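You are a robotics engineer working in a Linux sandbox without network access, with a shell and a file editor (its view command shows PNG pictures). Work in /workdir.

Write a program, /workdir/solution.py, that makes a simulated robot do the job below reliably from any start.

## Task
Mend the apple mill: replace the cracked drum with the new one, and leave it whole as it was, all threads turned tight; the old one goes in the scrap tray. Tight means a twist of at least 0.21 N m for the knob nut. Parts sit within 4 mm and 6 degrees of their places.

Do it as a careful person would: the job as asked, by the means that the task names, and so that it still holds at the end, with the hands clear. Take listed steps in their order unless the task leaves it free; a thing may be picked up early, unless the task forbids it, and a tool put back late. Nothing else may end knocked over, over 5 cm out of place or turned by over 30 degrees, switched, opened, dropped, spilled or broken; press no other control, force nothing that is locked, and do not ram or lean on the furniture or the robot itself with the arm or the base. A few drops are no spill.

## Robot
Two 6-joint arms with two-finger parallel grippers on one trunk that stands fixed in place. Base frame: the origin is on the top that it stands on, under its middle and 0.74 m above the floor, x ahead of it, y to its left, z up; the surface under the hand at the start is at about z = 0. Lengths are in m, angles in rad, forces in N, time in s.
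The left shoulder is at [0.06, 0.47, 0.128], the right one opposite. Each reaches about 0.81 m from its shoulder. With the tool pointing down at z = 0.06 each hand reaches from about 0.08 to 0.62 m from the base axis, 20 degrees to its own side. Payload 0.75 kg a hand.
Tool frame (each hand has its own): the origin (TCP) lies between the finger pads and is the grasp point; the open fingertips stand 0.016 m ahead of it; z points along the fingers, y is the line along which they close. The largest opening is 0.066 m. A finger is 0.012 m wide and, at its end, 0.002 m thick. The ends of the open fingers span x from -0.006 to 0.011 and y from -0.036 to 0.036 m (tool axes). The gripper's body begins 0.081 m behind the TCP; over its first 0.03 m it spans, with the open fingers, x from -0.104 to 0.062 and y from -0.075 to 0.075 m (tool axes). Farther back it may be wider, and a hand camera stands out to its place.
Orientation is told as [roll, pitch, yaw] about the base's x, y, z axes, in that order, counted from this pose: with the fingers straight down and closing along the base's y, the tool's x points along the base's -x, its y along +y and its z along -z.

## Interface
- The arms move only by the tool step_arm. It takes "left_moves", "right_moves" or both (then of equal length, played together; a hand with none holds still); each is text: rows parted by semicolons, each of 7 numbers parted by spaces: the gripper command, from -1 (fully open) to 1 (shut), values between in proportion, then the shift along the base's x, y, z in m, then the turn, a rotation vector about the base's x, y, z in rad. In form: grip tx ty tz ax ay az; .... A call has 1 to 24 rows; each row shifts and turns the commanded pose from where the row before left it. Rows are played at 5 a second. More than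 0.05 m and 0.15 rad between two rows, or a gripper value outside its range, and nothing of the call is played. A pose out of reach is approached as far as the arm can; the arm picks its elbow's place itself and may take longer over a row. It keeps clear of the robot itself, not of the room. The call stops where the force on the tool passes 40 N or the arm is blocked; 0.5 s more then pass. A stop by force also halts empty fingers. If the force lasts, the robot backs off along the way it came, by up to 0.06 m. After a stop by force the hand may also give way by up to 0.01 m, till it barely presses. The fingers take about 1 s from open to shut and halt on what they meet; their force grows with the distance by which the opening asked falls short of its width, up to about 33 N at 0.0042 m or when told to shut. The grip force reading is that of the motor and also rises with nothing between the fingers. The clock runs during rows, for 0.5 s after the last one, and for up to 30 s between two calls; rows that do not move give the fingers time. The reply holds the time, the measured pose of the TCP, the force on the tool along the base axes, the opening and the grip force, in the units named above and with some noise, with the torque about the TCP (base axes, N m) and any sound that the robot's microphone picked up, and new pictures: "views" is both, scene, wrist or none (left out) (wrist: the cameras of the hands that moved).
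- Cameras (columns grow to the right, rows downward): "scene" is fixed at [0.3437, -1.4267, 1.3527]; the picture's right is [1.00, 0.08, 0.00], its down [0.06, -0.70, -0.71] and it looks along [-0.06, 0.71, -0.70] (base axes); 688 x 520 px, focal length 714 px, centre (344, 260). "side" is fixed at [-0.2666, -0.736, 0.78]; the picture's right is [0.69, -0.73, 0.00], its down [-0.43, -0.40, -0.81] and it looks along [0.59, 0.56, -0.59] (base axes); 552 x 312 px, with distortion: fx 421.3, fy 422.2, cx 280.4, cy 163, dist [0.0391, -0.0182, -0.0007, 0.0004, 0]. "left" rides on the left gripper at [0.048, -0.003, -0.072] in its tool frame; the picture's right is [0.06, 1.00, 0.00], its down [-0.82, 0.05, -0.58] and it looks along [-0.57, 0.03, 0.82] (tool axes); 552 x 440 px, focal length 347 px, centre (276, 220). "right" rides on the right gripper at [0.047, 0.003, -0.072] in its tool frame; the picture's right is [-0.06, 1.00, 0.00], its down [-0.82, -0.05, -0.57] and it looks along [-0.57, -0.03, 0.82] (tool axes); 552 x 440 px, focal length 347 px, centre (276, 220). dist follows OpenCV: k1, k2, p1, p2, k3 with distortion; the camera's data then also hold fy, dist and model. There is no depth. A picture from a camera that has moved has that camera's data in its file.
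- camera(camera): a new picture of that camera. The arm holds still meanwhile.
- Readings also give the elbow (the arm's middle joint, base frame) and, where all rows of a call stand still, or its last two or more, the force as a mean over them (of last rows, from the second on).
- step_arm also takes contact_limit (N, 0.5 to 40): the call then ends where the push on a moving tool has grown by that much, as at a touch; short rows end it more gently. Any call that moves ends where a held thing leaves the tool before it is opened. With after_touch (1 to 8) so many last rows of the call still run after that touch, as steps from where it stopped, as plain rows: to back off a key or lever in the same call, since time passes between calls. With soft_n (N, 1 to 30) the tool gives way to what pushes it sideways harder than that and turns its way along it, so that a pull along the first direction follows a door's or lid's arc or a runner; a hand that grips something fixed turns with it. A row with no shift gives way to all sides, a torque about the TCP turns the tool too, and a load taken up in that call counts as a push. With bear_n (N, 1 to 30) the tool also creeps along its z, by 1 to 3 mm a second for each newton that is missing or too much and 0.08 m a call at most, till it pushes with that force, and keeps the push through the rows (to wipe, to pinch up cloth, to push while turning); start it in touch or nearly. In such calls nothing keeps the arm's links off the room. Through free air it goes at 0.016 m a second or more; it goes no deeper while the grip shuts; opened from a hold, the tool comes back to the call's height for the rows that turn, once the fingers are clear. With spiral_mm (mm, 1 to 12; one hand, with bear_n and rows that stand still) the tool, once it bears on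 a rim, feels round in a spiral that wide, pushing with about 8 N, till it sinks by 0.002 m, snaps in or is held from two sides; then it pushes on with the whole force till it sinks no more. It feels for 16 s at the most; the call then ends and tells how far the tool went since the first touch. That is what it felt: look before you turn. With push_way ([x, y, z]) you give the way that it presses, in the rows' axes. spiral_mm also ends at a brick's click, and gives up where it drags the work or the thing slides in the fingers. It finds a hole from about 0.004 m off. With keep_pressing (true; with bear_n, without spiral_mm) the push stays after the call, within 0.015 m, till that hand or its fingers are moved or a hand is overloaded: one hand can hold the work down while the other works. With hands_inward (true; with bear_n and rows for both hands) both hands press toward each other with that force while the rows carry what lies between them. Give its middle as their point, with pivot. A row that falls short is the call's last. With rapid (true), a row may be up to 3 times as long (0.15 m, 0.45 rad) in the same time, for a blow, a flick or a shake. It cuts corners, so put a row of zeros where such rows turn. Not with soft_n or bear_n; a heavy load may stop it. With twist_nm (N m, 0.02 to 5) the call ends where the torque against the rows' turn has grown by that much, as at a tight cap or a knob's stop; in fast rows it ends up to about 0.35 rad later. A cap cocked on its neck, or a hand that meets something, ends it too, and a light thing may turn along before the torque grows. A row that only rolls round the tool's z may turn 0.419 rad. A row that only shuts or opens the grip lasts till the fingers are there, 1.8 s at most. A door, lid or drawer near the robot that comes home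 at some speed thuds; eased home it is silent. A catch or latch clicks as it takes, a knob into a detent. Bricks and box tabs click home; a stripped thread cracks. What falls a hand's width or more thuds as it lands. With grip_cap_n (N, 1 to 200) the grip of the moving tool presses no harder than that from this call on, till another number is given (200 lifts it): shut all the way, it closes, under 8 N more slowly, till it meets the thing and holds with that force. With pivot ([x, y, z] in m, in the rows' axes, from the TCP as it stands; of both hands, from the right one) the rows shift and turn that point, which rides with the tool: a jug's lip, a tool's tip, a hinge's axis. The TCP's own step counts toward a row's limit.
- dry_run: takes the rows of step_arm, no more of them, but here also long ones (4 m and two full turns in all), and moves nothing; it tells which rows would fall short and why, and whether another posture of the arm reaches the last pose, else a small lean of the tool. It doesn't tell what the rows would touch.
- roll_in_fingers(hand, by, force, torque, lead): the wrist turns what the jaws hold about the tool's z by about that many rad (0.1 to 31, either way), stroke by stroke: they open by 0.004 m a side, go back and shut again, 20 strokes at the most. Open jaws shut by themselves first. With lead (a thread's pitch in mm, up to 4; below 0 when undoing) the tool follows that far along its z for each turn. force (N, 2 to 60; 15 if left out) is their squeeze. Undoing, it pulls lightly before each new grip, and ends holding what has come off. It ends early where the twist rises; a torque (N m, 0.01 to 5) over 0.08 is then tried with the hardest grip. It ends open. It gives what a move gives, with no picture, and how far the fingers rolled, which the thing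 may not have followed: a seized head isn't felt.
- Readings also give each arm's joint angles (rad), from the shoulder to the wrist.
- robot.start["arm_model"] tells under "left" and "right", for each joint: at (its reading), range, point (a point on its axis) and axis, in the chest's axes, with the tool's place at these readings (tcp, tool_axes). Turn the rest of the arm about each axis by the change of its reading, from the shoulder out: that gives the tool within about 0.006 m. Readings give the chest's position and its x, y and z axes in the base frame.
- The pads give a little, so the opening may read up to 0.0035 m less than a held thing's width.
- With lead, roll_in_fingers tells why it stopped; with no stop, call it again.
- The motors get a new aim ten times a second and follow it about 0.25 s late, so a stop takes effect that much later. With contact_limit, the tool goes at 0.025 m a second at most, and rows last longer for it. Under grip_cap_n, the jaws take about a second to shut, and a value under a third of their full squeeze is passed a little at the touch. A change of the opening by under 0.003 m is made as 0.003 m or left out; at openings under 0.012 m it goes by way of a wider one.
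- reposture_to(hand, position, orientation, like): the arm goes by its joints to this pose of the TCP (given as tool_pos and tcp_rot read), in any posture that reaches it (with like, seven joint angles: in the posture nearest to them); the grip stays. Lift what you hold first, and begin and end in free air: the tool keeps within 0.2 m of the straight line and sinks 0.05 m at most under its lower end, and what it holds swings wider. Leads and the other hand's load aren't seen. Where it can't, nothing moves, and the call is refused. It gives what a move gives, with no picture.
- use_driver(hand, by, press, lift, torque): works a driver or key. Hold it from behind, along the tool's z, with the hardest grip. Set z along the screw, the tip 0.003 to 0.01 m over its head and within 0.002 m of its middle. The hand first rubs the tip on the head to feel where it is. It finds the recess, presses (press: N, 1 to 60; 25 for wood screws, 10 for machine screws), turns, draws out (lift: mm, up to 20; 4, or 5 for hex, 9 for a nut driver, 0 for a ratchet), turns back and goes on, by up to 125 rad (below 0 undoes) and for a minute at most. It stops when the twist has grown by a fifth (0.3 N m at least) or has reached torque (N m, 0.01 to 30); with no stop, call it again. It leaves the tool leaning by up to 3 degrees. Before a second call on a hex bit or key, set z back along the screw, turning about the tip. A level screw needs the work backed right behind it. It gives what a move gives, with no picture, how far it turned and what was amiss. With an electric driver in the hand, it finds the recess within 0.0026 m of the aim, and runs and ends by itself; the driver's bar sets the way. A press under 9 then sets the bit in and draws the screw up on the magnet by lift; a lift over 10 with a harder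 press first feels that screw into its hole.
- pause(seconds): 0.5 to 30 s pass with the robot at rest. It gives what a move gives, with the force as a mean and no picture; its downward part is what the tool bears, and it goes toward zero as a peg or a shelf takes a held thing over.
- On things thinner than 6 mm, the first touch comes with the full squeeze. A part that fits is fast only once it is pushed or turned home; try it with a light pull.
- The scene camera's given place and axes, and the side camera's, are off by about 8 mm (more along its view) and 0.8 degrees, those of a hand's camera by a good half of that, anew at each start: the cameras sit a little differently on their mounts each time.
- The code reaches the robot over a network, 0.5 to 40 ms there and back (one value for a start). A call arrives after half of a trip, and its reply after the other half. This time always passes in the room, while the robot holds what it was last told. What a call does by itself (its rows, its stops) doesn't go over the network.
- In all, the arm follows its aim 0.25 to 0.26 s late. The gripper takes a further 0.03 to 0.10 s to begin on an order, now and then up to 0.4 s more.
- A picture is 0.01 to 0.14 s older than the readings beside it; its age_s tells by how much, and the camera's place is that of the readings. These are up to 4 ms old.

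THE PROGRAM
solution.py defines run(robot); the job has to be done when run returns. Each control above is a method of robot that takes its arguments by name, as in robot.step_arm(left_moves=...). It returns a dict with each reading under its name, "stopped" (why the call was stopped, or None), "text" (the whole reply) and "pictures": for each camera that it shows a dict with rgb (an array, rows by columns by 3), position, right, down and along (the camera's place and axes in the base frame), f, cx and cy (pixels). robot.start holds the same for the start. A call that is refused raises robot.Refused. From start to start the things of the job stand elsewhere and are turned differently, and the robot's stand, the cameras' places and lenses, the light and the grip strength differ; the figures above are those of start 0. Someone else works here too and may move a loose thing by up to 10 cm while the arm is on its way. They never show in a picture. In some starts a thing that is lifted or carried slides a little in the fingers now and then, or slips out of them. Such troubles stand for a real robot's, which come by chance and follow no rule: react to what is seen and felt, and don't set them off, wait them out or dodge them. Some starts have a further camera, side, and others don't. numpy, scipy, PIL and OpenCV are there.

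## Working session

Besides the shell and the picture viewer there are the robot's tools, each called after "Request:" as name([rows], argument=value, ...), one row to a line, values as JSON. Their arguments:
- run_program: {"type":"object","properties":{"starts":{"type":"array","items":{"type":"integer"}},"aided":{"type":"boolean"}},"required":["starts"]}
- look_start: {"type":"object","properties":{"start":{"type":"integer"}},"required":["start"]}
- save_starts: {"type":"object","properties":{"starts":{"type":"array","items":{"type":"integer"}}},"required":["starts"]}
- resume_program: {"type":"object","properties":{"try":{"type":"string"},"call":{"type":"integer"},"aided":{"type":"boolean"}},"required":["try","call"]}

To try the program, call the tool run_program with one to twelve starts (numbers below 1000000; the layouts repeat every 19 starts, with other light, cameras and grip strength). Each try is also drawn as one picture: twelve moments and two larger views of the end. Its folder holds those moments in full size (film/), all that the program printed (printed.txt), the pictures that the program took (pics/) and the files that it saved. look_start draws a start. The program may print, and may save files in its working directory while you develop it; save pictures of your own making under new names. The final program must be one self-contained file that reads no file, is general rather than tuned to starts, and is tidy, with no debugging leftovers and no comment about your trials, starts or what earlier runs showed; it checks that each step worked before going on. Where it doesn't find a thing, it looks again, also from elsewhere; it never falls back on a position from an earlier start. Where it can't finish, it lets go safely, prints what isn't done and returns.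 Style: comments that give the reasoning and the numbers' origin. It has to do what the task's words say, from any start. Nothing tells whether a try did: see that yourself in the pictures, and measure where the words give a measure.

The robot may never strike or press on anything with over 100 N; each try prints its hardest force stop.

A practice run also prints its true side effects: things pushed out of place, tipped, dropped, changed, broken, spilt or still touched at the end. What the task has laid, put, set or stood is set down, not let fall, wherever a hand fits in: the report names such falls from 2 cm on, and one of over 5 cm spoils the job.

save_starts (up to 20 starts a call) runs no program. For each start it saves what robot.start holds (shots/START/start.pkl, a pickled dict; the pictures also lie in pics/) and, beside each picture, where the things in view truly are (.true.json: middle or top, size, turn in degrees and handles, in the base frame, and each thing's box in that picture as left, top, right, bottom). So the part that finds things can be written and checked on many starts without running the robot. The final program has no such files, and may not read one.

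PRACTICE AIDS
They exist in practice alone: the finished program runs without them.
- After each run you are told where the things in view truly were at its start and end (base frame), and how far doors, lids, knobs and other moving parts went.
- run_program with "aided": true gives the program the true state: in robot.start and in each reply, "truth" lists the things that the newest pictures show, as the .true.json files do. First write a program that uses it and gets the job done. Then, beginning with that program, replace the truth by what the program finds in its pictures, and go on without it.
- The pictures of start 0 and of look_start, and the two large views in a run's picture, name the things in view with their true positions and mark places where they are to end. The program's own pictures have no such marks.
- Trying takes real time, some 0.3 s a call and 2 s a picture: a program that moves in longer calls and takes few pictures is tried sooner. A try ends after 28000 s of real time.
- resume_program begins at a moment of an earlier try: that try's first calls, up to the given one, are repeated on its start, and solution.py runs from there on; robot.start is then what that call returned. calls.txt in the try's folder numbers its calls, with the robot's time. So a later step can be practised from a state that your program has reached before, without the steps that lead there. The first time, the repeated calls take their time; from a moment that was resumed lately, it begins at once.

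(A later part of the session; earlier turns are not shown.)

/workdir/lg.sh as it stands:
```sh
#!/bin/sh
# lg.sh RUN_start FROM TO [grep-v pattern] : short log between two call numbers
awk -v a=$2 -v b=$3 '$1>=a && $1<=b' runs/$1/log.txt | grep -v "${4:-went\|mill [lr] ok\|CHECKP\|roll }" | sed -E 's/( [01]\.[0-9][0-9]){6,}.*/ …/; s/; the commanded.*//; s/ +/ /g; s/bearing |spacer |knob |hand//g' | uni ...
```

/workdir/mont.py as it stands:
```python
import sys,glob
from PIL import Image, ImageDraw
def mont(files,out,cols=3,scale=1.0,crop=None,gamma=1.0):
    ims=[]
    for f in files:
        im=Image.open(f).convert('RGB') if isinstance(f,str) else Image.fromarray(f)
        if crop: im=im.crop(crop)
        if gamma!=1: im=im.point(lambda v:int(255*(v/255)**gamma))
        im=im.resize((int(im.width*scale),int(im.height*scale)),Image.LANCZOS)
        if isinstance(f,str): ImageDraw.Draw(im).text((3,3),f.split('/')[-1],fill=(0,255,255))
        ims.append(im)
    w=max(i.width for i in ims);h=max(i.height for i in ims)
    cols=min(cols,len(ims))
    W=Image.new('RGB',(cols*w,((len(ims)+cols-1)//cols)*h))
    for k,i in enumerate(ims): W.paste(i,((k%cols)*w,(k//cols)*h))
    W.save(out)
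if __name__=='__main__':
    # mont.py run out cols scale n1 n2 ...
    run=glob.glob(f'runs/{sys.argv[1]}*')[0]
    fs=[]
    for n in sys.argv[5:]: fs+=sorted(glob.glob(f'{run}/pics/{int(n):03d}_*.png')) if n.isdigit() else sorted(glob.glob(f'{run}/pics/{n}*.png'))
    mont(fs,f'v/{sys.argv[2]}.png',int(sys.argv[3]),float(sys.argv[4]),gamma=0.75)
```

```bash
cd /workdir; ./lg.sh 055_start85 450 660 "mill [lr] ok\|roll " | cut -c1-170 | head -190
```

```text
450 closed 45.5 F 33
451 push miss [-1.7 1.4 0.1 0.2 0.0 -0.3] F [0.9 0.1 -7.8]
451 choose new drum -> mill left from [46.0 443.3 49.5 180.0 -15.7 45.1] e0.5 to [1.4 0.6 97.0 168.4 -14.7 -87.0] e1.5 0.1s
457 went l [1.4 0.6 147.0 168.4 -14.7 -87.0] miss [-0.2 -0.9 2.3 -0.3 0.1 0.1]
458 held new drum ok 0.65/373 0.65 d [-0.8 0.1 3.4 -0.1 1.8 0.1] err [0.4 0.1 -0.3] y-90.0 t2 
460 push miss [0.6 -0.1 -0.9 -0.1 -0.1 -0.2] F [0.8 -2.1 1.5]
461 push miss [0.2 -0.1 0.7 -0.2 0.0 -0.2] F [1.0 -1.1 0.8]
462 push miss [0.3 -1.3 3.9 -0.4 -0.0 -0.1] F [-3.4 7.8 3.9]
467 see new drum ok 0.79/347 0.80 d [-0.6 0.1 -0.1 0.2 -7.0 0.1] err [-0.3 -0.3 -0.1] y-90.0 t7 
467 inspect new drum
472 went l [32.6 569.3 330.0 -180.0 0.0 -179.3] miss [1.4 -0.7 -0.6 0.0 0.0 -0.1]
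475 went r [-55.9 -1.2 227.0 180.0 10.0 180.0] miss [1.8 -0.6 0.8 0.4 0.1 -0.0]
476 see new drum ok 0.74/310 0.76 d [-0.2 -0.2 0.8 0.2 -0.6 -0.1] err [-0.5 -0.5 0.6] y-90.0 t7 …
476 CHECKPOINT s09
476 STEP 9 cap t 891.3 rss 319
476 choose cap -> mill right from [114.3 -317.2 27.1 -179.9 -0.3 -89.7] e0.0 to [28.7 58.0 116.0 180.0 0.0 0.0] e0.1 0.5s
479 went r [114.2 -316.9 77.1 -179.9 -0.3 -89.7] miss [-1.0 0.4 -0.9 0.1 0.4 -0.1]
480 see cap ok 0.83/132 0.83 d [0.2 0.2 -0.3 0.3 0.0 0.0] err [1.3 -0.5 0.6] y-180.0 t0 
483 see cap ok 0.80/146 0.80 d [0.1 -0.1 0.1 -0.1 -0.0 0.1] err [1.4 -0.6 0.8] y-180.0 t0 
485 closed 13.6 F 33
486 push miss [-1.4 -1.7 -3.4 -0.4 0.6 -0.2] F [0.0 0.6 -7.5]
486 choose cap -> mill right from [112.8 -319.4 42.8 179.5 -0.5 -90.0] e0.0 to [28.9 58.0 116.3 180.0 0.0 0.0] e0.1 0.5s
491 went r [28.9 58.0 191.5 180.0 0.0 0.0] miss [0.7 -0.6 -2.7 -0.4 0.3 0.1]
492 held cap ok 0.74/122 0.75 d [0.1 0.0 -1.9 0.0 0.1 0.3] err [2.0 0.6 0.9] y-90.0 t0 
499 held cap ok 0.72/119 0.73 d [-0.0 -0.1 0.1 0.1 0.1 -0.0] err [1.7 -0.1 0.6] y-90.0 t0 
500 push miss [-0.2 0.2 6.3 0.7 -0.3 -0.1] F [7.4 14.2 5.6]
501 held cap ok 0.74/121 0.74 d [0.0 0.1 -0.0 -0.2 0.0 -0.0] err [1.8 0.1 0.5] y-90.0 t1 
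507 held cap ok 0.75/123 0.75 d [0.0 -0.1 0.0 0.1 0.0 -0.0] err [1.9 0.5 0.5] y-90.0 t1 
513 held cap ok 0.75/124 0.76 d [-0.0 -0.0 0.0 -0.0 0.0 0.0] err [1.7 0.7 0.7] y-90.0 t1 
519 held cap ok 0.75/123 0.77 d [-0.0 0.1 0.0 -0.1 0.0 -0.0] err [1.4 0.6 1.0] y-90.0 t0 
520 push miss [-1.0 1.2 6.4 0.6 -0.1 0.1] F [7.8 13.3 6.8]
521 held cap ok 0.75/123 0.75 d [0.0 -0.0 -0.0 0.0 0.0 -0.0] err [2.2 0.2 0.5] y-90.0 t1 
525 held cap ok 0.73/121 0.74 d [0.0 0.0 -0.0 -0.1 0.0 -0.0] err [2.1 0.0 0.6] y-90.0 t0 
526 push miss [1.1 -0.2 3.2 0.4 -0.2 -0.1] F [6.6 13.4 1.1]
527 held cap ok 0.76/123 0.76 d [-0.0 0.0 0.1 -0.1 -0.0 -0.0] err [2.0 -0.2 1.3] y-90.0 t1 
528 push miss [1.1 -0.3 1.3 -0.0 0.1 0.0] F [1.9 4.1 5.8]
529 held cap ok 0.77/126 0.78 d [0.1 0.0 -0.0 -0.0 0.1 -0.0] err [2.0 -0.3 0.7] y-90.0 t0 
530 push miss [0.9 -0.3 10.5 0.7 -0.5 -0.0] F [3.3 2.7 17.0]
531 held cap ok 0.78/127 0.80 d [-0.0 0.1 0.0 -0.2 -0.0 0.0] err [2.0 -0.3 0.5] y-90.0 t1 
532 push miss [0.9 0.1 -1.0 0.1 0.1 -0.1] F [-4.9 -11.0 -7.9]
533 push miss [1.0 1.0 1.8 0.2 0.0 -0.0] F [7.5 13.7 0.3]
534 held cap ok 0.76/127 0.77 d [-0.0 -0.0 0.1 0.0 -0.1 -0.0] err [1.9 -0.1 1.3] y-90.0 t0 
535 push miss [1.2 0.3 -0.3 0.3 0.1 0.1] F [8.4 15.3 -0.6]
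536 held cap ok 0.79/134 0.81 d [0.1 -0.1 -0.1 0.3 0.2 0.0] err [2.0 0.5 0.4] y-90.0 t0 
537 push miss [1.4 0.5 0.4 0.1 0.0 -0.0] F [0.8 1.6 1.9]
538 held cap ok 0.78/128 0.78 d [0.1 -0.0 -0.0 0.2 0.3 0.0] err [1.3 0.3 2.3] y-90.0 t0 
539 push miss [0.8 1.2 1.0 0.2 -0.2 0.1] F [0.3 -2.3 -0.9]
540 held cap ok 0.73/121 0.78 d [-0.1 -0.1 0.2 0.2 -0.7 0.0] err [2.3 0.2 3.3] y-90.0 t0 
541 push miss [1.9 1.7 5.4 0.7 0.2 0.1] F [7.4 13.5 2.1]
542 held cap ok 0.76/125 0.77 d [0.1 0.1 -0.4 -0.0 0.6 -0.0] err [2.2 0.6 3.3] y-90.0 t1 
543 push miss [0.7 -0.2 -0.8 -0.0 -0.1 -0.1] F [-4.9 -10.2 -4.7]
544 push miss [1.7 0.5 5.7 0.3 -0.2 -0.1] F [2.8 2.9 10.4]
545 held cap ok 0.81/130 0.80 d [-0.3 -0.0 -0.1 0.2 -0.5 -0.1] err [1.7 -0.4 3.6] y-90.0 t0 
546 push miss [2.4 -0.4 -3.6 -0.2 0.2 -0.1] F [4.0 5.3 -8.3]
547 push miss [2.5 0.1 5.3 0.3 -0.1 -0.1] F [7.8 12.3 3.8]
548 held cap ok 0.75/121 0.76 d [-0.1 0.0 -0.2 0.2 -1.2 -0.2] err [1.7 0.1 3.4] y-90.0 t0 
549 push miss [1.1 -0.6 0.8 0.1 -0.0 -0.3] F [-5.9 -11.2 -4.9]
550 push miss [1.4 -0.3 5.0 0.3 -0.0 -0.1] F [-5.8 -13.3 3.8]
551 held cap ok 0.75/124 0.78 d [-0.2 -0.0 -0.6 0.1 -0.9 0.0] err [2.2 -0.4 3.8] y-90.0 t0 
552 push miss [2.5 0.0 -3.0 0.2 0.3 -0.0] F [6.2 11.2 -7.2]
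553 push miss [2.7 0.5 5.4 0.6 0.1 0.0] F [6.9 12.6 2.1]
554 held cap ok 0.77/126 0.78 d [-0.1 0.1 -0.7 -0.2 -0.1 -0.1] err [1.7 -0.4 4.0] y-90.0 t0 
555 push miss [0.9 0.4 2.5 0.3 0.0 -0.1] F [-1.9 -4.0 -7.8]
556 push miss [1.2 0.7 5.8 0.4 -0.1 0.1] F [2.8 2.9 12.0]
557 held cap ok 0.78/128 0.79 d [-0.1 -0.0 -0.2 -0.0 -0.3 0.0] err [1.7 0.3 3.9] y-90.0 t0 
558 push miss [2.1 -0.2 -0.0 -0.2 0.1 -0.2] F [-5.2 -11.6 -5.7]
559 push miss [2.9 -0.1 5.6 0.3 -0.2 -0.0] F [3.1 3.6 10.9]
560 held cap ok 0.79/130 0.80 d [-0.1 -0.1 -0.2 0.1 -0.4 0.1] err [2.2 -0.4 3.8] y-90.0 t0 
561 push miss [2.4 -1.6 -2.4 -0.3 0.2 -0.4] F [-3.2 -9.8 -5.0]
562 push miss [2.4 -1.4 5.8 0.3 -0.1 -0.1] F [2.6 2.5 13.7]
563 held cap ok 0.79/130 0.80 d [-0.1 0.0 -0.2 -0.1 -0.3 -0.0] err [1.6 -0.3 3.9] y-90.0 t0 
564 push miss [1.5 1.4 -2.7 0.0 0.1 -0.0] F [10.1 22.2 -4.3]
565 push miss [1.4 1.2 6.4 0.7 -0.3 -0.2] F [7.7 13.6 2.7]
566 held cap ok 0.75/127 0.79 d [-0.1 0.1 0.1 -0.2 -0.9 -0.1] err [2.6 0.5 4.0] y-90.0 t0 
567 push miss [-0.4 -0.5 0.0 0.3 0.3 -0.1] F [-4.9 -11.8 -5.6]
568 push miss [0.1 0.6 5.1 0.4 -0.0 0.0] F [-0.9 -3.3 6.2]
569 held cap ok 0.80/131 0.80 d [-0.1 0.1 -0.8 -0.1 -0.1 -0.0] err [2.0 -0.4 4.0] y-90.0 t0 
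570 push miss [3.1 -0.5 -3.3 -0.1 0.1 -0.2] F [3.4 5.4 -9.4]
571 push miss [3.4 -0.1 6.0 0.3 -0.0 -0.1] F [6.3 12.6 2.7]
572 held cap ok 0.77/128 0.76 d [-0.1 -0.1 -0.0 0.1 -0.3 0.0] err [2.0 0.1 3.3] y-90.0 t0 
573 push miss [-0.2 -0.9 -0.0 0.1 0.1 0.1] F [-5.6 -12.8 -6.0]
574 push miss [0.7 -0.8 5.2 0.1 -0.0 0.1] F [0.9 0.6 12.3]
575 held cap ok 0.82/138 0.82 d [-0.0 -0.0 0.0 0.1 0.0 0.0] err [2.2 -0.4 3.5] y-90.0 t0 
576 push miss [2.4 1.0 -3.2 0.0 0.2 -0.1] F [9.6 20.2 -4.8]
577 push miss [2.2 1.0 5.9 0.4 0.0 -0.0] F [6.9 13.1 2.9]
578 held cap ok 0.76/126 0.78 d [-0.0 0.0 0.2 -0.1 -0.6 -0.1] err [2.0 0.3 3.1] y-90.0 t0 
579 push miss [0.0 0.5 0.2 0.1 0.4 0.2] F [1.2 1.6 -7.8]
580 push miss [0.9 0.9 4.5 0.6 -0.1 0.4] F [1.8 5.7 12.2]
581 held cap ok 0.83/139 0.83 d [-0.1 0.0 -0.7 -0.2 0.0 0.1] err [2.2 -0.4 3.7] y-90.0 t0 
582 push miss [2.2 -1.1 -0.5 0.2 0.2 -0.0] F [-4.6 -11.9 -4.1]
583 push miss [3.4 -0.7 5.6 -0.0 0.0 -0.1] F [0.3 -0.8 11.4]
584 held cap ok 0.82/137 0.82 d [-0.0 -0.0 0.0 0.2 -0.0 -0.1] err [2.1 -0.4 3.8] y-90.0 t0 
584 PRINT Trying again: the cap does not go in.
585 push miss [0.1 -0.5 -2.2 -0.2 0.1 0.2] F [-5.5 -13.3 -7.4]
585 choose cap -> table right from [30.0 58.2 168.4 179.5 -4.8 0.2] e0.5 to [113.8 -317.5 23.4 179.5 -5.0 -90.0] e0.0 0.6s
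586 !! step_arm stopped in row 5 (right ): the force on the tool passed its limit at 40 N (the readings are from after the stop)
587 PRINT Trying again: the right arm stopped: stopped in row 5 (right ): the force on the tool passed its limit at 40 N (the readings are from after the stop)
587 inspect drum stand
592 went r [45.4 -430.6 330.0 -180.0 0.0 -179.3] miss [-2.0 0.5 -1.6 -0.0 -0.8 -0.2]
595 went l [14.7 342.2 219.7 180.0 10.0 90.0] miss [-1.8 -0.7 0.9 -0.2 -0.3 -0.3]
596 see drum stand ok 0.77/240 0.77 d [1.1 2.4 0.2 -0.4 -0.1 0.1] err [0.8 1.5 0.2] y-90.0 t0 
596 inspect wheel
599 went l [121.6 82.3 171.1 180.0 25.0 120.0] miss [-1.1 -2.3 0.4 -0.2 0.1 -0.1]
600 see wheel ok 0.82/199 0.83 d [-0.7 0.3 -2.0 -2.9 0.4 0.0] err [-0.0 -0.4 -1.4] y-90.0 t90 
600 inspect cap
604 went l [-111.1 82.5 112.3 180.0 10.0 -0.0] miss [-1.3 -1.2 -3.5 0.3 -0.0 -0.3]
605 see cap ok 0.84/153 0.84 d [1.2 1.3 -0.1 0.3 0.0 0.2] err [0.7 0.7 0.1] y0.0 t0 
605 choose cap -> table right from [43.4 -430.1 328.4 -180.0 0.8 -179.5] e0.0 to [113.8 -317.5 23.4 179.5 -5.0 -90.0] e0.0 0.6s
609 went l [32.6 569.3 330.0 -180.0 0.0 -179.3] miss [0.8 0.7 -0.5 0.2 -0.3 0.0]
612 went r [113.8 -317.5 143.4 179.5 -5.0 -90.0] miss [0.5 2.5 1.0 0.4 -0.2 -0.0]
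613 held cap ok 0.88/145 0.88 d [0.5 -0.0 4.6 -0.5 4.4 0.2] err [0.4 0.1 1.7] y180.0 t4 
616 went r [113.7 -318.7 50.8 -179.9 -0.5 -89.8] miss [-0.5 0.3 0.8 0.2 -0.2 -0.1]
617 held cap ok 0.87/143 0.88 d [0.1 -0.1 -0.2 0.2 0.2 0.0] err [0.2 -0.4 1.2] y180.0 t0 
619 push miss [-0.8 -0.2 -1.0 -0.1 0.1 -0.0] F [1.6 0.9 0.8]
620 push miss [0.1 0.0 1.4 -0.0 -0.0 0.2] F [-1.8 -0.6 13.2]
621 push miss [1.0 0.2 5.0 0.1 -0.3 0.2] F [-4.3 -1.8 22.9]
626 see cap ok 0.83/129 0.83 d [-0.5 0.3 -0.3 0.0 0.3 0.1] err [0.2 -0.2 0.7] y-180.0 t0 
626 choose cap -> mill right from [114.3 -324.5 26.7 179.9 -0.2 90.3] e0.0 to [35.3 58.0 116.0 180.0 0.0 180.0] e0.2 0.5s
629 went r [114.2 -324.6 76.6 179.9 -0.2 90.3] miss [0.7 0.5 0.4 0.5 -0.4 0.1]
630 see cap ok 0.90/123 0.90 d [0.6 -0.5 -1.2 -0.2 0.0 -0.1] err [0.8 -0.7 -0.5] y-180.0 t0 
633 see cap ok 0.87/166 0.87 d [-0.4 0.4 0.6 -0.3 -0.0 -0.0] err [0.4 -0.2 0.2] y-180.0 t0 
636 closed 13.6 F 33
637 push miss [-3.0 -1.3 -2.9 -0.4 0.7 0.1] F [1.0 -0.8 -8.8]
637 choose cap -> mill right from [111.2 -326.1 43.4 -179.4 0.8 90.5] e0.0 to [35.7 58.0 116.8 180.0 0.0 180.0] e0.2 0.6s
642 went r [35.7 58.0 192.0 180.0 0.0 180.0] miss [0.4 1.7 -2.4 0.3 -0.1 0.1]
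643 held cap ok 0.77/130 0.75 d [0.1 0.3 -1.4 0.0 0.6 0.3] err [1.0 0.7 -0.3] y-90.0 t0 
648 held cap ok 0.73/125 0.69 d [0.1 -0.0 -0.2 0.0 0.1 -0.0] err [0.8 0.0 0.3] y-90.0 t1 
649 push miss [-0.2 0.5 0.9 0.2 -0.0 0.2] F [8.2 16.7 0.2]
650 held cap ok 0.73/126 0.76 d [0.5 -0.2 -0.8 0.2 0.2 -0.0] err [-0.4 0.2 0.7] y-90.0 t1 
651 push miss [1.0 0.8 2.7 0.1 0.1 -0.0] F [7.6 13.3 0.2]
652 held cap ok 0.66/113 0.77 WIDE d [0.6 -1.2 -0.8 2.4 -0.2 0.1] err [-0.8 -0.9 0.9] y-90.0 t1 
653 push miss [0.0 -0.3 -3.5 -0.6 0.1 -0.2] F [6.5 12.9 -2.2]
654 push miss [0.0 -0.7 4.3 -0.1 -0.0 -0.0] F [6.3 11.6 4.0]
655 held cap ok 0.79/135 0.82 d [0.2 0.0 -0.2 -0.1 0.1 0.0] err [-0.8 -0.5 1.1] y-90.0 t3 
656 push miss [0.3 -1.4 -0.2 -0.2 -0.1 0.1] F [-6.4 -12.4 -6.5]
657 push miss [0.3 -1.1 5.9 -0.2 -0.3 0.2] F [1.9 1.8 13.8]
658 held cap ok 0.82/140 0.81 d [0.0 0.0 -0.0 -0.0 0.0 -0.0] err [-0.9 -0.5 0.9] y-90.0 t3 
659 push miss [0.1 -0.2 -1.7 -0.3 -0.1 0.1] F [0.6 0.2 -8.3]
660 push miss [0.2 0.3 6.1 0.3 -0.1 0.0] F [5.8 11.6 3.2]
```

```bash
cd /workdir; cat src/c_parts.py
```

```text
# ------------------------------------------------------------------ the things
# All poses are in the mill's frame: its origin is on the table under the hopper's
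# middle, z is up, and the handwheel is on the -y side.  The sizes were measured by
# fitting these shapes to close pictures; they are good to about 0.3 mm.

AXLE_Z = 90.0
STUDS = (np.array([36.0, 58.0, 0.0]), np.array([-36.0, -58.0, 0.0]))
STUD_TOP = 140.2


def frame_shape():
    solids = [box(74.7, 74.6, (0, 7.3), GREEN)]
    for y in ((-63.8, -52.1), (52.1, 63.8)):
        solids.append(box(52.85, y, (7.3, AXLE_Z), GREEN, [box(6.5, y, (84, AXLE_Z))]))
    for x in ((-52.85, -49.5), (49.5, 52.85)):
        solids.append(box(x, 52.1, (50.8, 77.4), GREEN))
    for x, y in itertools.product((-65.1, 65.1), (-64.1, 64.1)):
        solids.append(rod(Z, (7.3, 9), 3.4, STEEL, at=(x, y, 0), facets=12))
    # Each side wall has a long stud and, opposite it, a short peg.
    for stud in STUDS:
        for at, top, radius in ((stud, STUD_TOP, 4), (stud * (-1, 1, 1), 101.6, 2.6)):
            solids.append(rod(Z, (AXLE_Z, top - 1.2), radius, STEEL, at=at, facets=16))
            solids.append(rod(Z, (top - 1.2, top), (radius, radius - 1), STEEL, at=at, facets=16))
    return Shape(*solids)


def drum_shape(body, metal, tooth_top):
    """About the middle of its body; the square end is at -y.  Every other row of teeth
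    is set off along the axle, so the teeth tell how the square is turned."""
    teeth = [box(1.2, (y - 3, y + 3), (21.8, tooth_top), metal).moved(turned(Y, row * 45))
             for row in range(8) for y in np.arange(-2.5, 3) * 15 + (-3.5 if row % 2 else 2.5)]
    return Shape(rod(Y, 48.4, 22.3, body, facets=32), rod(Y, (-79.4, 68.5), 5.9, metal),
                 box(3.95, (-102.8, -79.4), 3.95, metal), *teeth)


def hopper_shape():
    """About the middle of its underside."""
    inside = Solid(slab((-26, 26), (-40, 40), 7.7), slab((-66, 66), (-40, 40), 55.6))
    holes = [box(26, 40, (0, 7.7))] + [rod(Z, (0, 7.7), 4.7, at=stud, facets=16) for stud in STUDS]
    return Shape(box(51.8, 67.9, (0, 7.7), WOOD, holes),
                 Solid(slab((-31.3, 31.3), (-45.7, 45.7), 7.7), slab((-71.4, 71.4), (-45.7, 45.7), 55.6), WOOD, [inside]))


def wheel_shape():
    """About the middle of its hub; the crank handle hangs below it."""
    spoke = box((10.9, 41), 2.55, 3.75, RED)
    return Shape(rod(Y, 5.75, 49.9, RED, [rod(Y, 5.75, 40.4, facets=32)], facets=48),
                 box(10.9, 9.8, 10.9, RED, [box(4.45, 9.8, 4.45)]),
                 *(spoke.moved(turned(Y, angle)) for angle in range(0, 360, 90)),
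                 rod(Y, (-27.6, -2.55), (8, 5.2), WOOD, at=(0, 0, -27.8), facets=16),
                 rod(Y, (-35.8, -27.6), (6.45, 8), WOOD, at=(0, 0, -27.8), facets=16))


def nut_shape():
    """About its foot.  The head's eight lobes are made of two solids with four each."""
    rim = np.array([apply(turned(Z, lobe + side), (14.4 if side else 16.5) * X)
                    for lobe in range(0, 360, 90) for side in (-22.5, 0, 22.5)])
    half = Solid(rim + 60.3 * Z, rim + 79.8 * Z, BLACK)
    return Shape(rod(Z, (1, 60.3), 8.05, STEEL), half, half.moved(turned(Z, 45)), creases=False)


def stand_shape():
    rails = [box(69.7, y, (4, 36), BROWN, [box(x, y, (29, 36)) for x in ((-46.6, -33.4), (33.4, 46.6))])
             for y in ((-64.3, -54.5), (54.5, 64.3))]
    return Shape(box(75, 69, (0, 4), BROWN), *rails)


FRAME = frame_shape()
HOPPER = hopper_shape()
WHEEL = wheel_shape()
CAP = Shape(box(51.5, 6.85, (0, 28), OCHRE,
                [box(6.8, 6.85, (0, 6.6))] + [rod(Z, (0, 28), 4.75, at=(x, 0, 0), facets=16) for x in (-36, 36)]))
RING = Shape(rod(Y, 5.85, 12, OCHRE, [rod(Y, 5.85, 6.7)]))
NUT = nut_shape()
OLD_DRUM, NEW_DRUM = drum_shape(BROWN, RUST, 22.6), drum_shape(WOOD, STEEL, 25)
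STAND = stand_shape()
# The tray's edges are rounded, so only its silhouette is sharp.
TRAY = Shape(Solid(slab((-47, 47), (-112, 112), 0), slab((-50, 50), (-115, 115), 25), RED, [box(45, 110, (4, 25))]),
             creases=False)
BLOCK = Shape(box(50, 37, (0, 18), BROWN, [box(34, (-33.9, -21.2), (4, 18)), box(7, (7.3, 32.2), (14.6, 18))]))
LEAFLET = Shape(Solid(slab((-210, 210), (-95, -92), 0), slab((-210, 210), (51, 54), 263), PAPER))
# What the robot has on the table, in its own frame: a mast that leans back, and each
# arm's foot with a case behind it.
ROBOT = Shape(rod(Z, (0, 45), 44, STEEL), rod(Z, (45, 100), 34, BLACK),
              rod(Z, (0, 560), 25, BLACK).moved(pose(70 * Z) @ turned(Y, -16)),
              *(solid for y in (-470, 470) for solid in (rod(Z, (0, 20), 105, BLACK, at=(60, y, 0), facets=8),
                                                         rod(Z, (20, 110), 60, BLACK, at=(60, y, 0), facets=8),
                                                         box((-130, -20), (y - 55, y + 55), (0, 70), BLACK))))


def fingers(opening, back=-24.0):
    """The two fingers in the tool's frame, from their tips to `back`."""
    share = (15.8 - back) / 39.2
    x = (-1.4 - 13.7 * share, 8.6 + 7.8 * share)
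    sides = ((opening / 2 + 0.15, opening / 2 + 1.65), (opening / 2 + 0.15 + 3.7 * share, opening / 2 + 1.65 + 17.1 * share))
    return Shape(*(Solid(slab((-1.4, 8.6), np.multiply(sides[0], s), 15.8), slab(x, np.multiply(sides[1], s), back), BLACK)
                   for s in (-1, 1)), creases=False)


@cache
def hand_solids(opening):
    """The whole hand: the fingers, the body as the task gives it, and the two cameras' cases."""
    return (*fingers(opening, -81).solids, box((-104, 62), 75, (-111, -81)), box((-125, 62), 75, (-200, -111)),
            box((32, 64), 20, (-95, -62)))


# ------------------------------------------------------------------ how they are handled

DOWN = np.diag([-1.0, 1.0, -1.0])   # the tool's axes with the fingers straight down


def above(place, heading=0):
    """The tool pointing down; at heading 0 it closes along y, with its camera on the -x side."""
    return pose(place) @ turned(Z, heading) @ pose(rotation=DOWN)


def turns(axis, step, end=360, start=0):
    return [turned(axis, angle) for angle in np.arange(start, end, step)]


@dataclass(eq=False)
class Grasp:
    tool: np.ndarray    # its pose in the part's frame
    width: float        # what the opening reads with the part between the fingers
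    opening: float      # of the fingers as they come and go
    cost: float = 0.0   # if it is only a second choice


def grasps(tools, leans, pinch, *details):
    """Ways to put the tool's point `pinch` where one of `tools` is, with the camera on either
    side, leaning about the line along which the fingers close."""
    return [Grasp(tool @ side @ turned(Y, lean) @ pose(np.negative(pinch)), *details)
            for tool in tools for side in turns(Z, 180) for lean in leans]


@dataclass(eq=False)
class Kind:
    shape: Shape
    downs: tuple = (-Z,)        # what may point down on the table: first as wanted, then each a quarter turn farther off
    spins: tuple = (SAME,)      # turns that leave it so alike that only a close look tells
    twins: tuple = (SAME,)      # turns that change nothing
    alikes: tuple = (SAME,)     # turns that no look tells, though it is to go back the way it was
    ways: tuple = ()            # to grasp it
    axis: tuple = (0, 0, 0)     # along which it may slide and about which it may roll
    telltale: Shape = None      # the small piece that tells its ends apart, where that matters

    @cached_property
    def grasps(self):
        """Those of its ways in which the open hand keeps off the part itself."""
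        return [grasp for grasp in self.ways
                if min(solid.outside(apply(inv(grasp.tool), self.shape.skin[0])).min() for solid in hand_solids(grasp.opening)) > 1]

    @cached_property
    def rests(self):
        upright = [pose(rotation=turn(swing(unit(down), -Z) if unit(down)[2] < 0.99 else np.pi * Y)) for down in self.downs]
        return [shifted(t, -apply(t, self.shape.corners)[:, 2].min() * Z) for t in upright]

    def tilt(self, where, down):
        """The turn that makes `down` point down; a roll about the axis does not count."""
        down = unit(down)
        if any(self.axis):
            across = np.eye(3) - np.outer(self.axis, self.axis)
            down = down - across @ down + np.linalg.norm(across @ down) * unit(across @ -where[2, :3])
        return swing(where[:3, :3] @ down, -Z)

    def levelled(self, where):
        """A pose without the errors that measuring gives a lying part: a tilt of up to 8 degrees on the
        table and of 4 on something else, and some mm of height."""
        tilt = min((self.tilt(where, down) for down in self.downs), key=np.linalg.norm)
        level = pivoted(where, apply(where, self.shape.middle), tilt)
        height = apply(level, self.shape.corners)[:, 2].min()
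        if np.linalg.norm(tilt) > (8 if height < 3.5 else 4) * DEG:
            return where
        return shifted(level, -height * Z) if height < 3.5 else level


# Grasps that lean by 45 degrees or more are for a part that has fallen over: it is taken
# leaning one way and set down leaning the other, which gives it a quarter turn.  The other
# grasps of a fallen part serve to get it out of a narrow place first.
# The pads' middle lies 2.5 mm off the TCP, and the fingertips 16 mm ahead of it.
PADS, TIPS = (2.5, 0, 0), (3.3, 0, 12)
LEANS = (0, -15, 15, -30, 30)

# The nut is held on two lobes a side, with the fingertips 4 mm below its head: lower, they
# would brush the hopper.  Fallen, it lies on head and foot, and is taken by the sleeve.
NUT_GRIP = 72.0
NUT_KIND = Kind(NUT, downs=(-Z, np.array([0.917, 0.38, -0.12]), Z), twins=turns(Z, 45), spins=turns(Z, 11.25, 45), axis=Z,
                ways=grasps([above(NUT_GRIP * Z, heading) for heading in np.arange(22.5, 180, 45)], [0], (0, 0, 0), 30.5, 46)
                + grasps([above(38 * Z, heading) for heading in np.arange(0, 180, 22.5)], (-60, 60, -90, 90, -120, 120), (3.3, 0, 10), 15.5, 32)
                + grasps([above(48 * Z, heading) for heading in np.arange(0, 180, 22.5)], (-60, 60, -90, 90, -120, 120), (3.3, 0, 13), 15.5, 26, 5))
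# The hopper is too wide for the fingers, so it is taken by one of its two upright walls.
# Fallen, it lies on the rims of plate and funnel, or upside down; its plate then gives a hold.
HOPPER_KIND = Kind(HOPPER, downs=(-Z, 2.84 * X - Z, -2.84 * X - Z, 2.16 * Y + Z, Z - 2.16 * Y, Z), alikes=turns(Z, 180),
                   ways=grasps([above((0, y, 48)) for y in (-42.85, 42.85)], (*LEANS, -45, 45, -60, 60), PADS, 5.3, 26)
                   + grasps([side @ pose((x, 57, 3.85)) @ turned(X, 90) for side in turns(Z, 180) for x in (-15, 15)],
                            (0, -45, 45), TIPS, 7.5, 24, 5)
                   + grasps([pose((x, y, 6)) for x in (-10, 10) for y in (-53.95, 53.95)], (0, -55, 55), TIPS, 27.7, 42, 5))
# The wheel is taken by its rim, with its middle so far off the tool's axis that the camera
# sees both ends of the rim.  Fallen, it lies on hub or handle, and a finger goes between two spokes.
WHEEL_KIND = Kind(WHEEL, downs=(-Z, X - Z, -X - Z, X + Z, Z - X, Y, np.array([0, -0.92, 0.39])), spins=turns(Y, 15), axis=Y,
                  ways=grasps([roll @ above((0, 0, 0)) for roll in turns(Y, 15)], [0], (-12.4, 0, 46.3), 11.5, 36)
                  + grasps([roll @ above((45.2, 0, 0), 90) for roll in turns(Y, 90, start=45)], (-50, 50, -90, 90, -130, 130), TIPS, 9.5, 24))
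# The ring is taken by the fingertips, leaning so that the camera looks into its bore; in a narrow place, by its faces.
RING_KIND = Kind(RING, downs=(-Z, Y), twins=[flip @ roll for flip in turns(Z, 180) for roll in turns(Y, 15)], axis=Y,
                 ways=grasps([roll @ above((0, 0, 0), 90) for roll in turns(Y, 15)], (-20, -30, -55, -72, -90), (-1, 0, 11), 22.7, 38)
                 + grasps([roll @ above((0, 0, 0)) for roll in turns(Y, 15)], [0], (3.3, 0, 7.5), 11.5, 24, 10))
# A cap is taken at its stud, where the drum leaves room for a finger to go deep.
# One that lies on its side can only be stood on its end, and from there be laid upright.
CAP_KIND = Kind(CAP, downs=(-Z, -X, X, Y, -Y, Z), alikes=turns(Z, 180),
                ways=grasps([above((32, 0, 14))], range(-90, 91, 15), TIPS, 13.7, 27)
                + grasps([above((-32, 0, 14)), pose((32, 0, 14)), pose((-32, 0, 14))], range(-90, 91, 15), TIPS, 13.7, 27, 10)
                + grasps([side @ pose((x, -1.5, 14)) @ turned(X, -90) for side in turns(Z, 180) for x in (-32, 0, 32)],
                         range(-45, 46, 15), TIPS, 27.7, 44))
# With its teeth a drum is a prism of sixteen faces, and lies still only on one of them.
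DRUM_FACES = turns(Y, 22.5, start=11.25)
OLD_DRUM_KIND = Kind(OLD_DRUM, twins=turns(Y, 90), spins=[flip @ roll for flip in turns(Z, 180) for roll in turns(Y, 15, 90)], axis=Y,
                     ways=grasps([roll @ above((0, -4, 0), 90) for roll in DRUM_FACES], LEANS, (2.5, 0, 9), 46, 60)
                     + grasps([roll @ above((0, y, 0), 90) for roll in DRUM_FACES for y in (-34, 26)], LEANS, TIPS, 46, 56, 10))
NEW_DRUM_KIND = replace(OLD_DRUM_KIND, shape=NEW_DRUM, telltale=Shape(rod(Y, (-79.4, -68.5), 5.9, STEEL), NEW_DRUM.solids[2]))
```

```bash
cd /workdir; cat pv.py; ls runs/055_start74/pics | sed -n 60,110p | tr '\n' ' '; ls runs/055_start74 | grep view_04 | tr '\n' ' '; cat mv.py | head -30
```

```text
# pv.py RUN_start COLS SCALE n,n,n -> v/a.png
import sys,glob,cv2,numpy as np
ims=[]
for n in sys.argv[4].split(','):
    f=glob.glob(f'runs/{sys.argv[1]}/pics/{int(n):03d}_*.png')[0]; im=cv2.imread(f); s=float(sys.argv[3]); im=cv2.resize(im,None,fx=s,fy=s,interpolation=cv2.INTER_AREA)
    cv2.putText(im,f.split('/')[-1],(5,15),0,0.5,(0,255,0),1); ims.append(im)
c=int(sys.argv[2]); ims+=[0*ims[0]]*(-len(ims)%c)
cv2.imwrite('v/a.png',np.vstack([np.hstack(ims[i:i+c]) for i in range(0,len(ims),c)]))
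274_left.png 283_left.json 283_left.png 292_right.json 292_right.png 295_right.json 295_right.png 308_right.json 308_right.png 312_right.json 312_right.png 314_right.json 314_right.png 323_right.json 323_right.png 327_right.json 327_right.png 330_right.json 330_right.png 344_right.json 344_right.png 348_right.json 348_right.png 359_right.json 359_right.png 363_right.json 363_right.png 366_right.json 366_right.png 375_right.json 375_right.png 379_right.json 379_right.png 388_right.json 388_right.png 392_right.json 392_right.png 395_right.json 395_right.png 404_right.json 404_right.png 408_right.json 408_right.png 417_right.json 417_right.png 426_left.json 426_left.png 430_left.json 430_left.png 433_left.json 433_left.png view_0401_left.pkl view_0410_left.pkl view_0414_left.pkl view_0423_right.pkl view_0426_right.pkl view_0437_right.pkl view_0446_right.pkl view_0450_right.pkl view_0454_right.pkl view_0457_right.pkl view_0466_right.pkl view_0473_right.pkl view_0479_right.pkl view_0485_right.pkl view_0487_right.pkl view_0489_right.pkl view_0491_right.pkl view_0494_right.pkl view_0497_right.pkl view_0499_right.pkl # mv.py COLS SCALE RUNPREFIX start:n ...   -> v/a.png   (n = call number, or a part of the file name)
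import sys
from lib import *
from mont import mont
ims=[]
for a in sys.argv[4:]:
    s,ns=a.split(':')
    for n in ns.split(','):
        v=loadview(f'{sys.argv[3]}_start{s}',n); ims.append(label(overlay(v,v.d.get('marks',[]),float(sys.argv[2])),s+'/'+v.name))
mont(ims,'v/a.png',int(sys.argv[1]))
```

```bash
cd /workdir; python3 mv.py 2 1.6 055 74:450,473,487,491; cp v/a.png v/b.png; python3 mv.py 2 1.6 055 85:499,501,531,542
```

```text
(no output)
```

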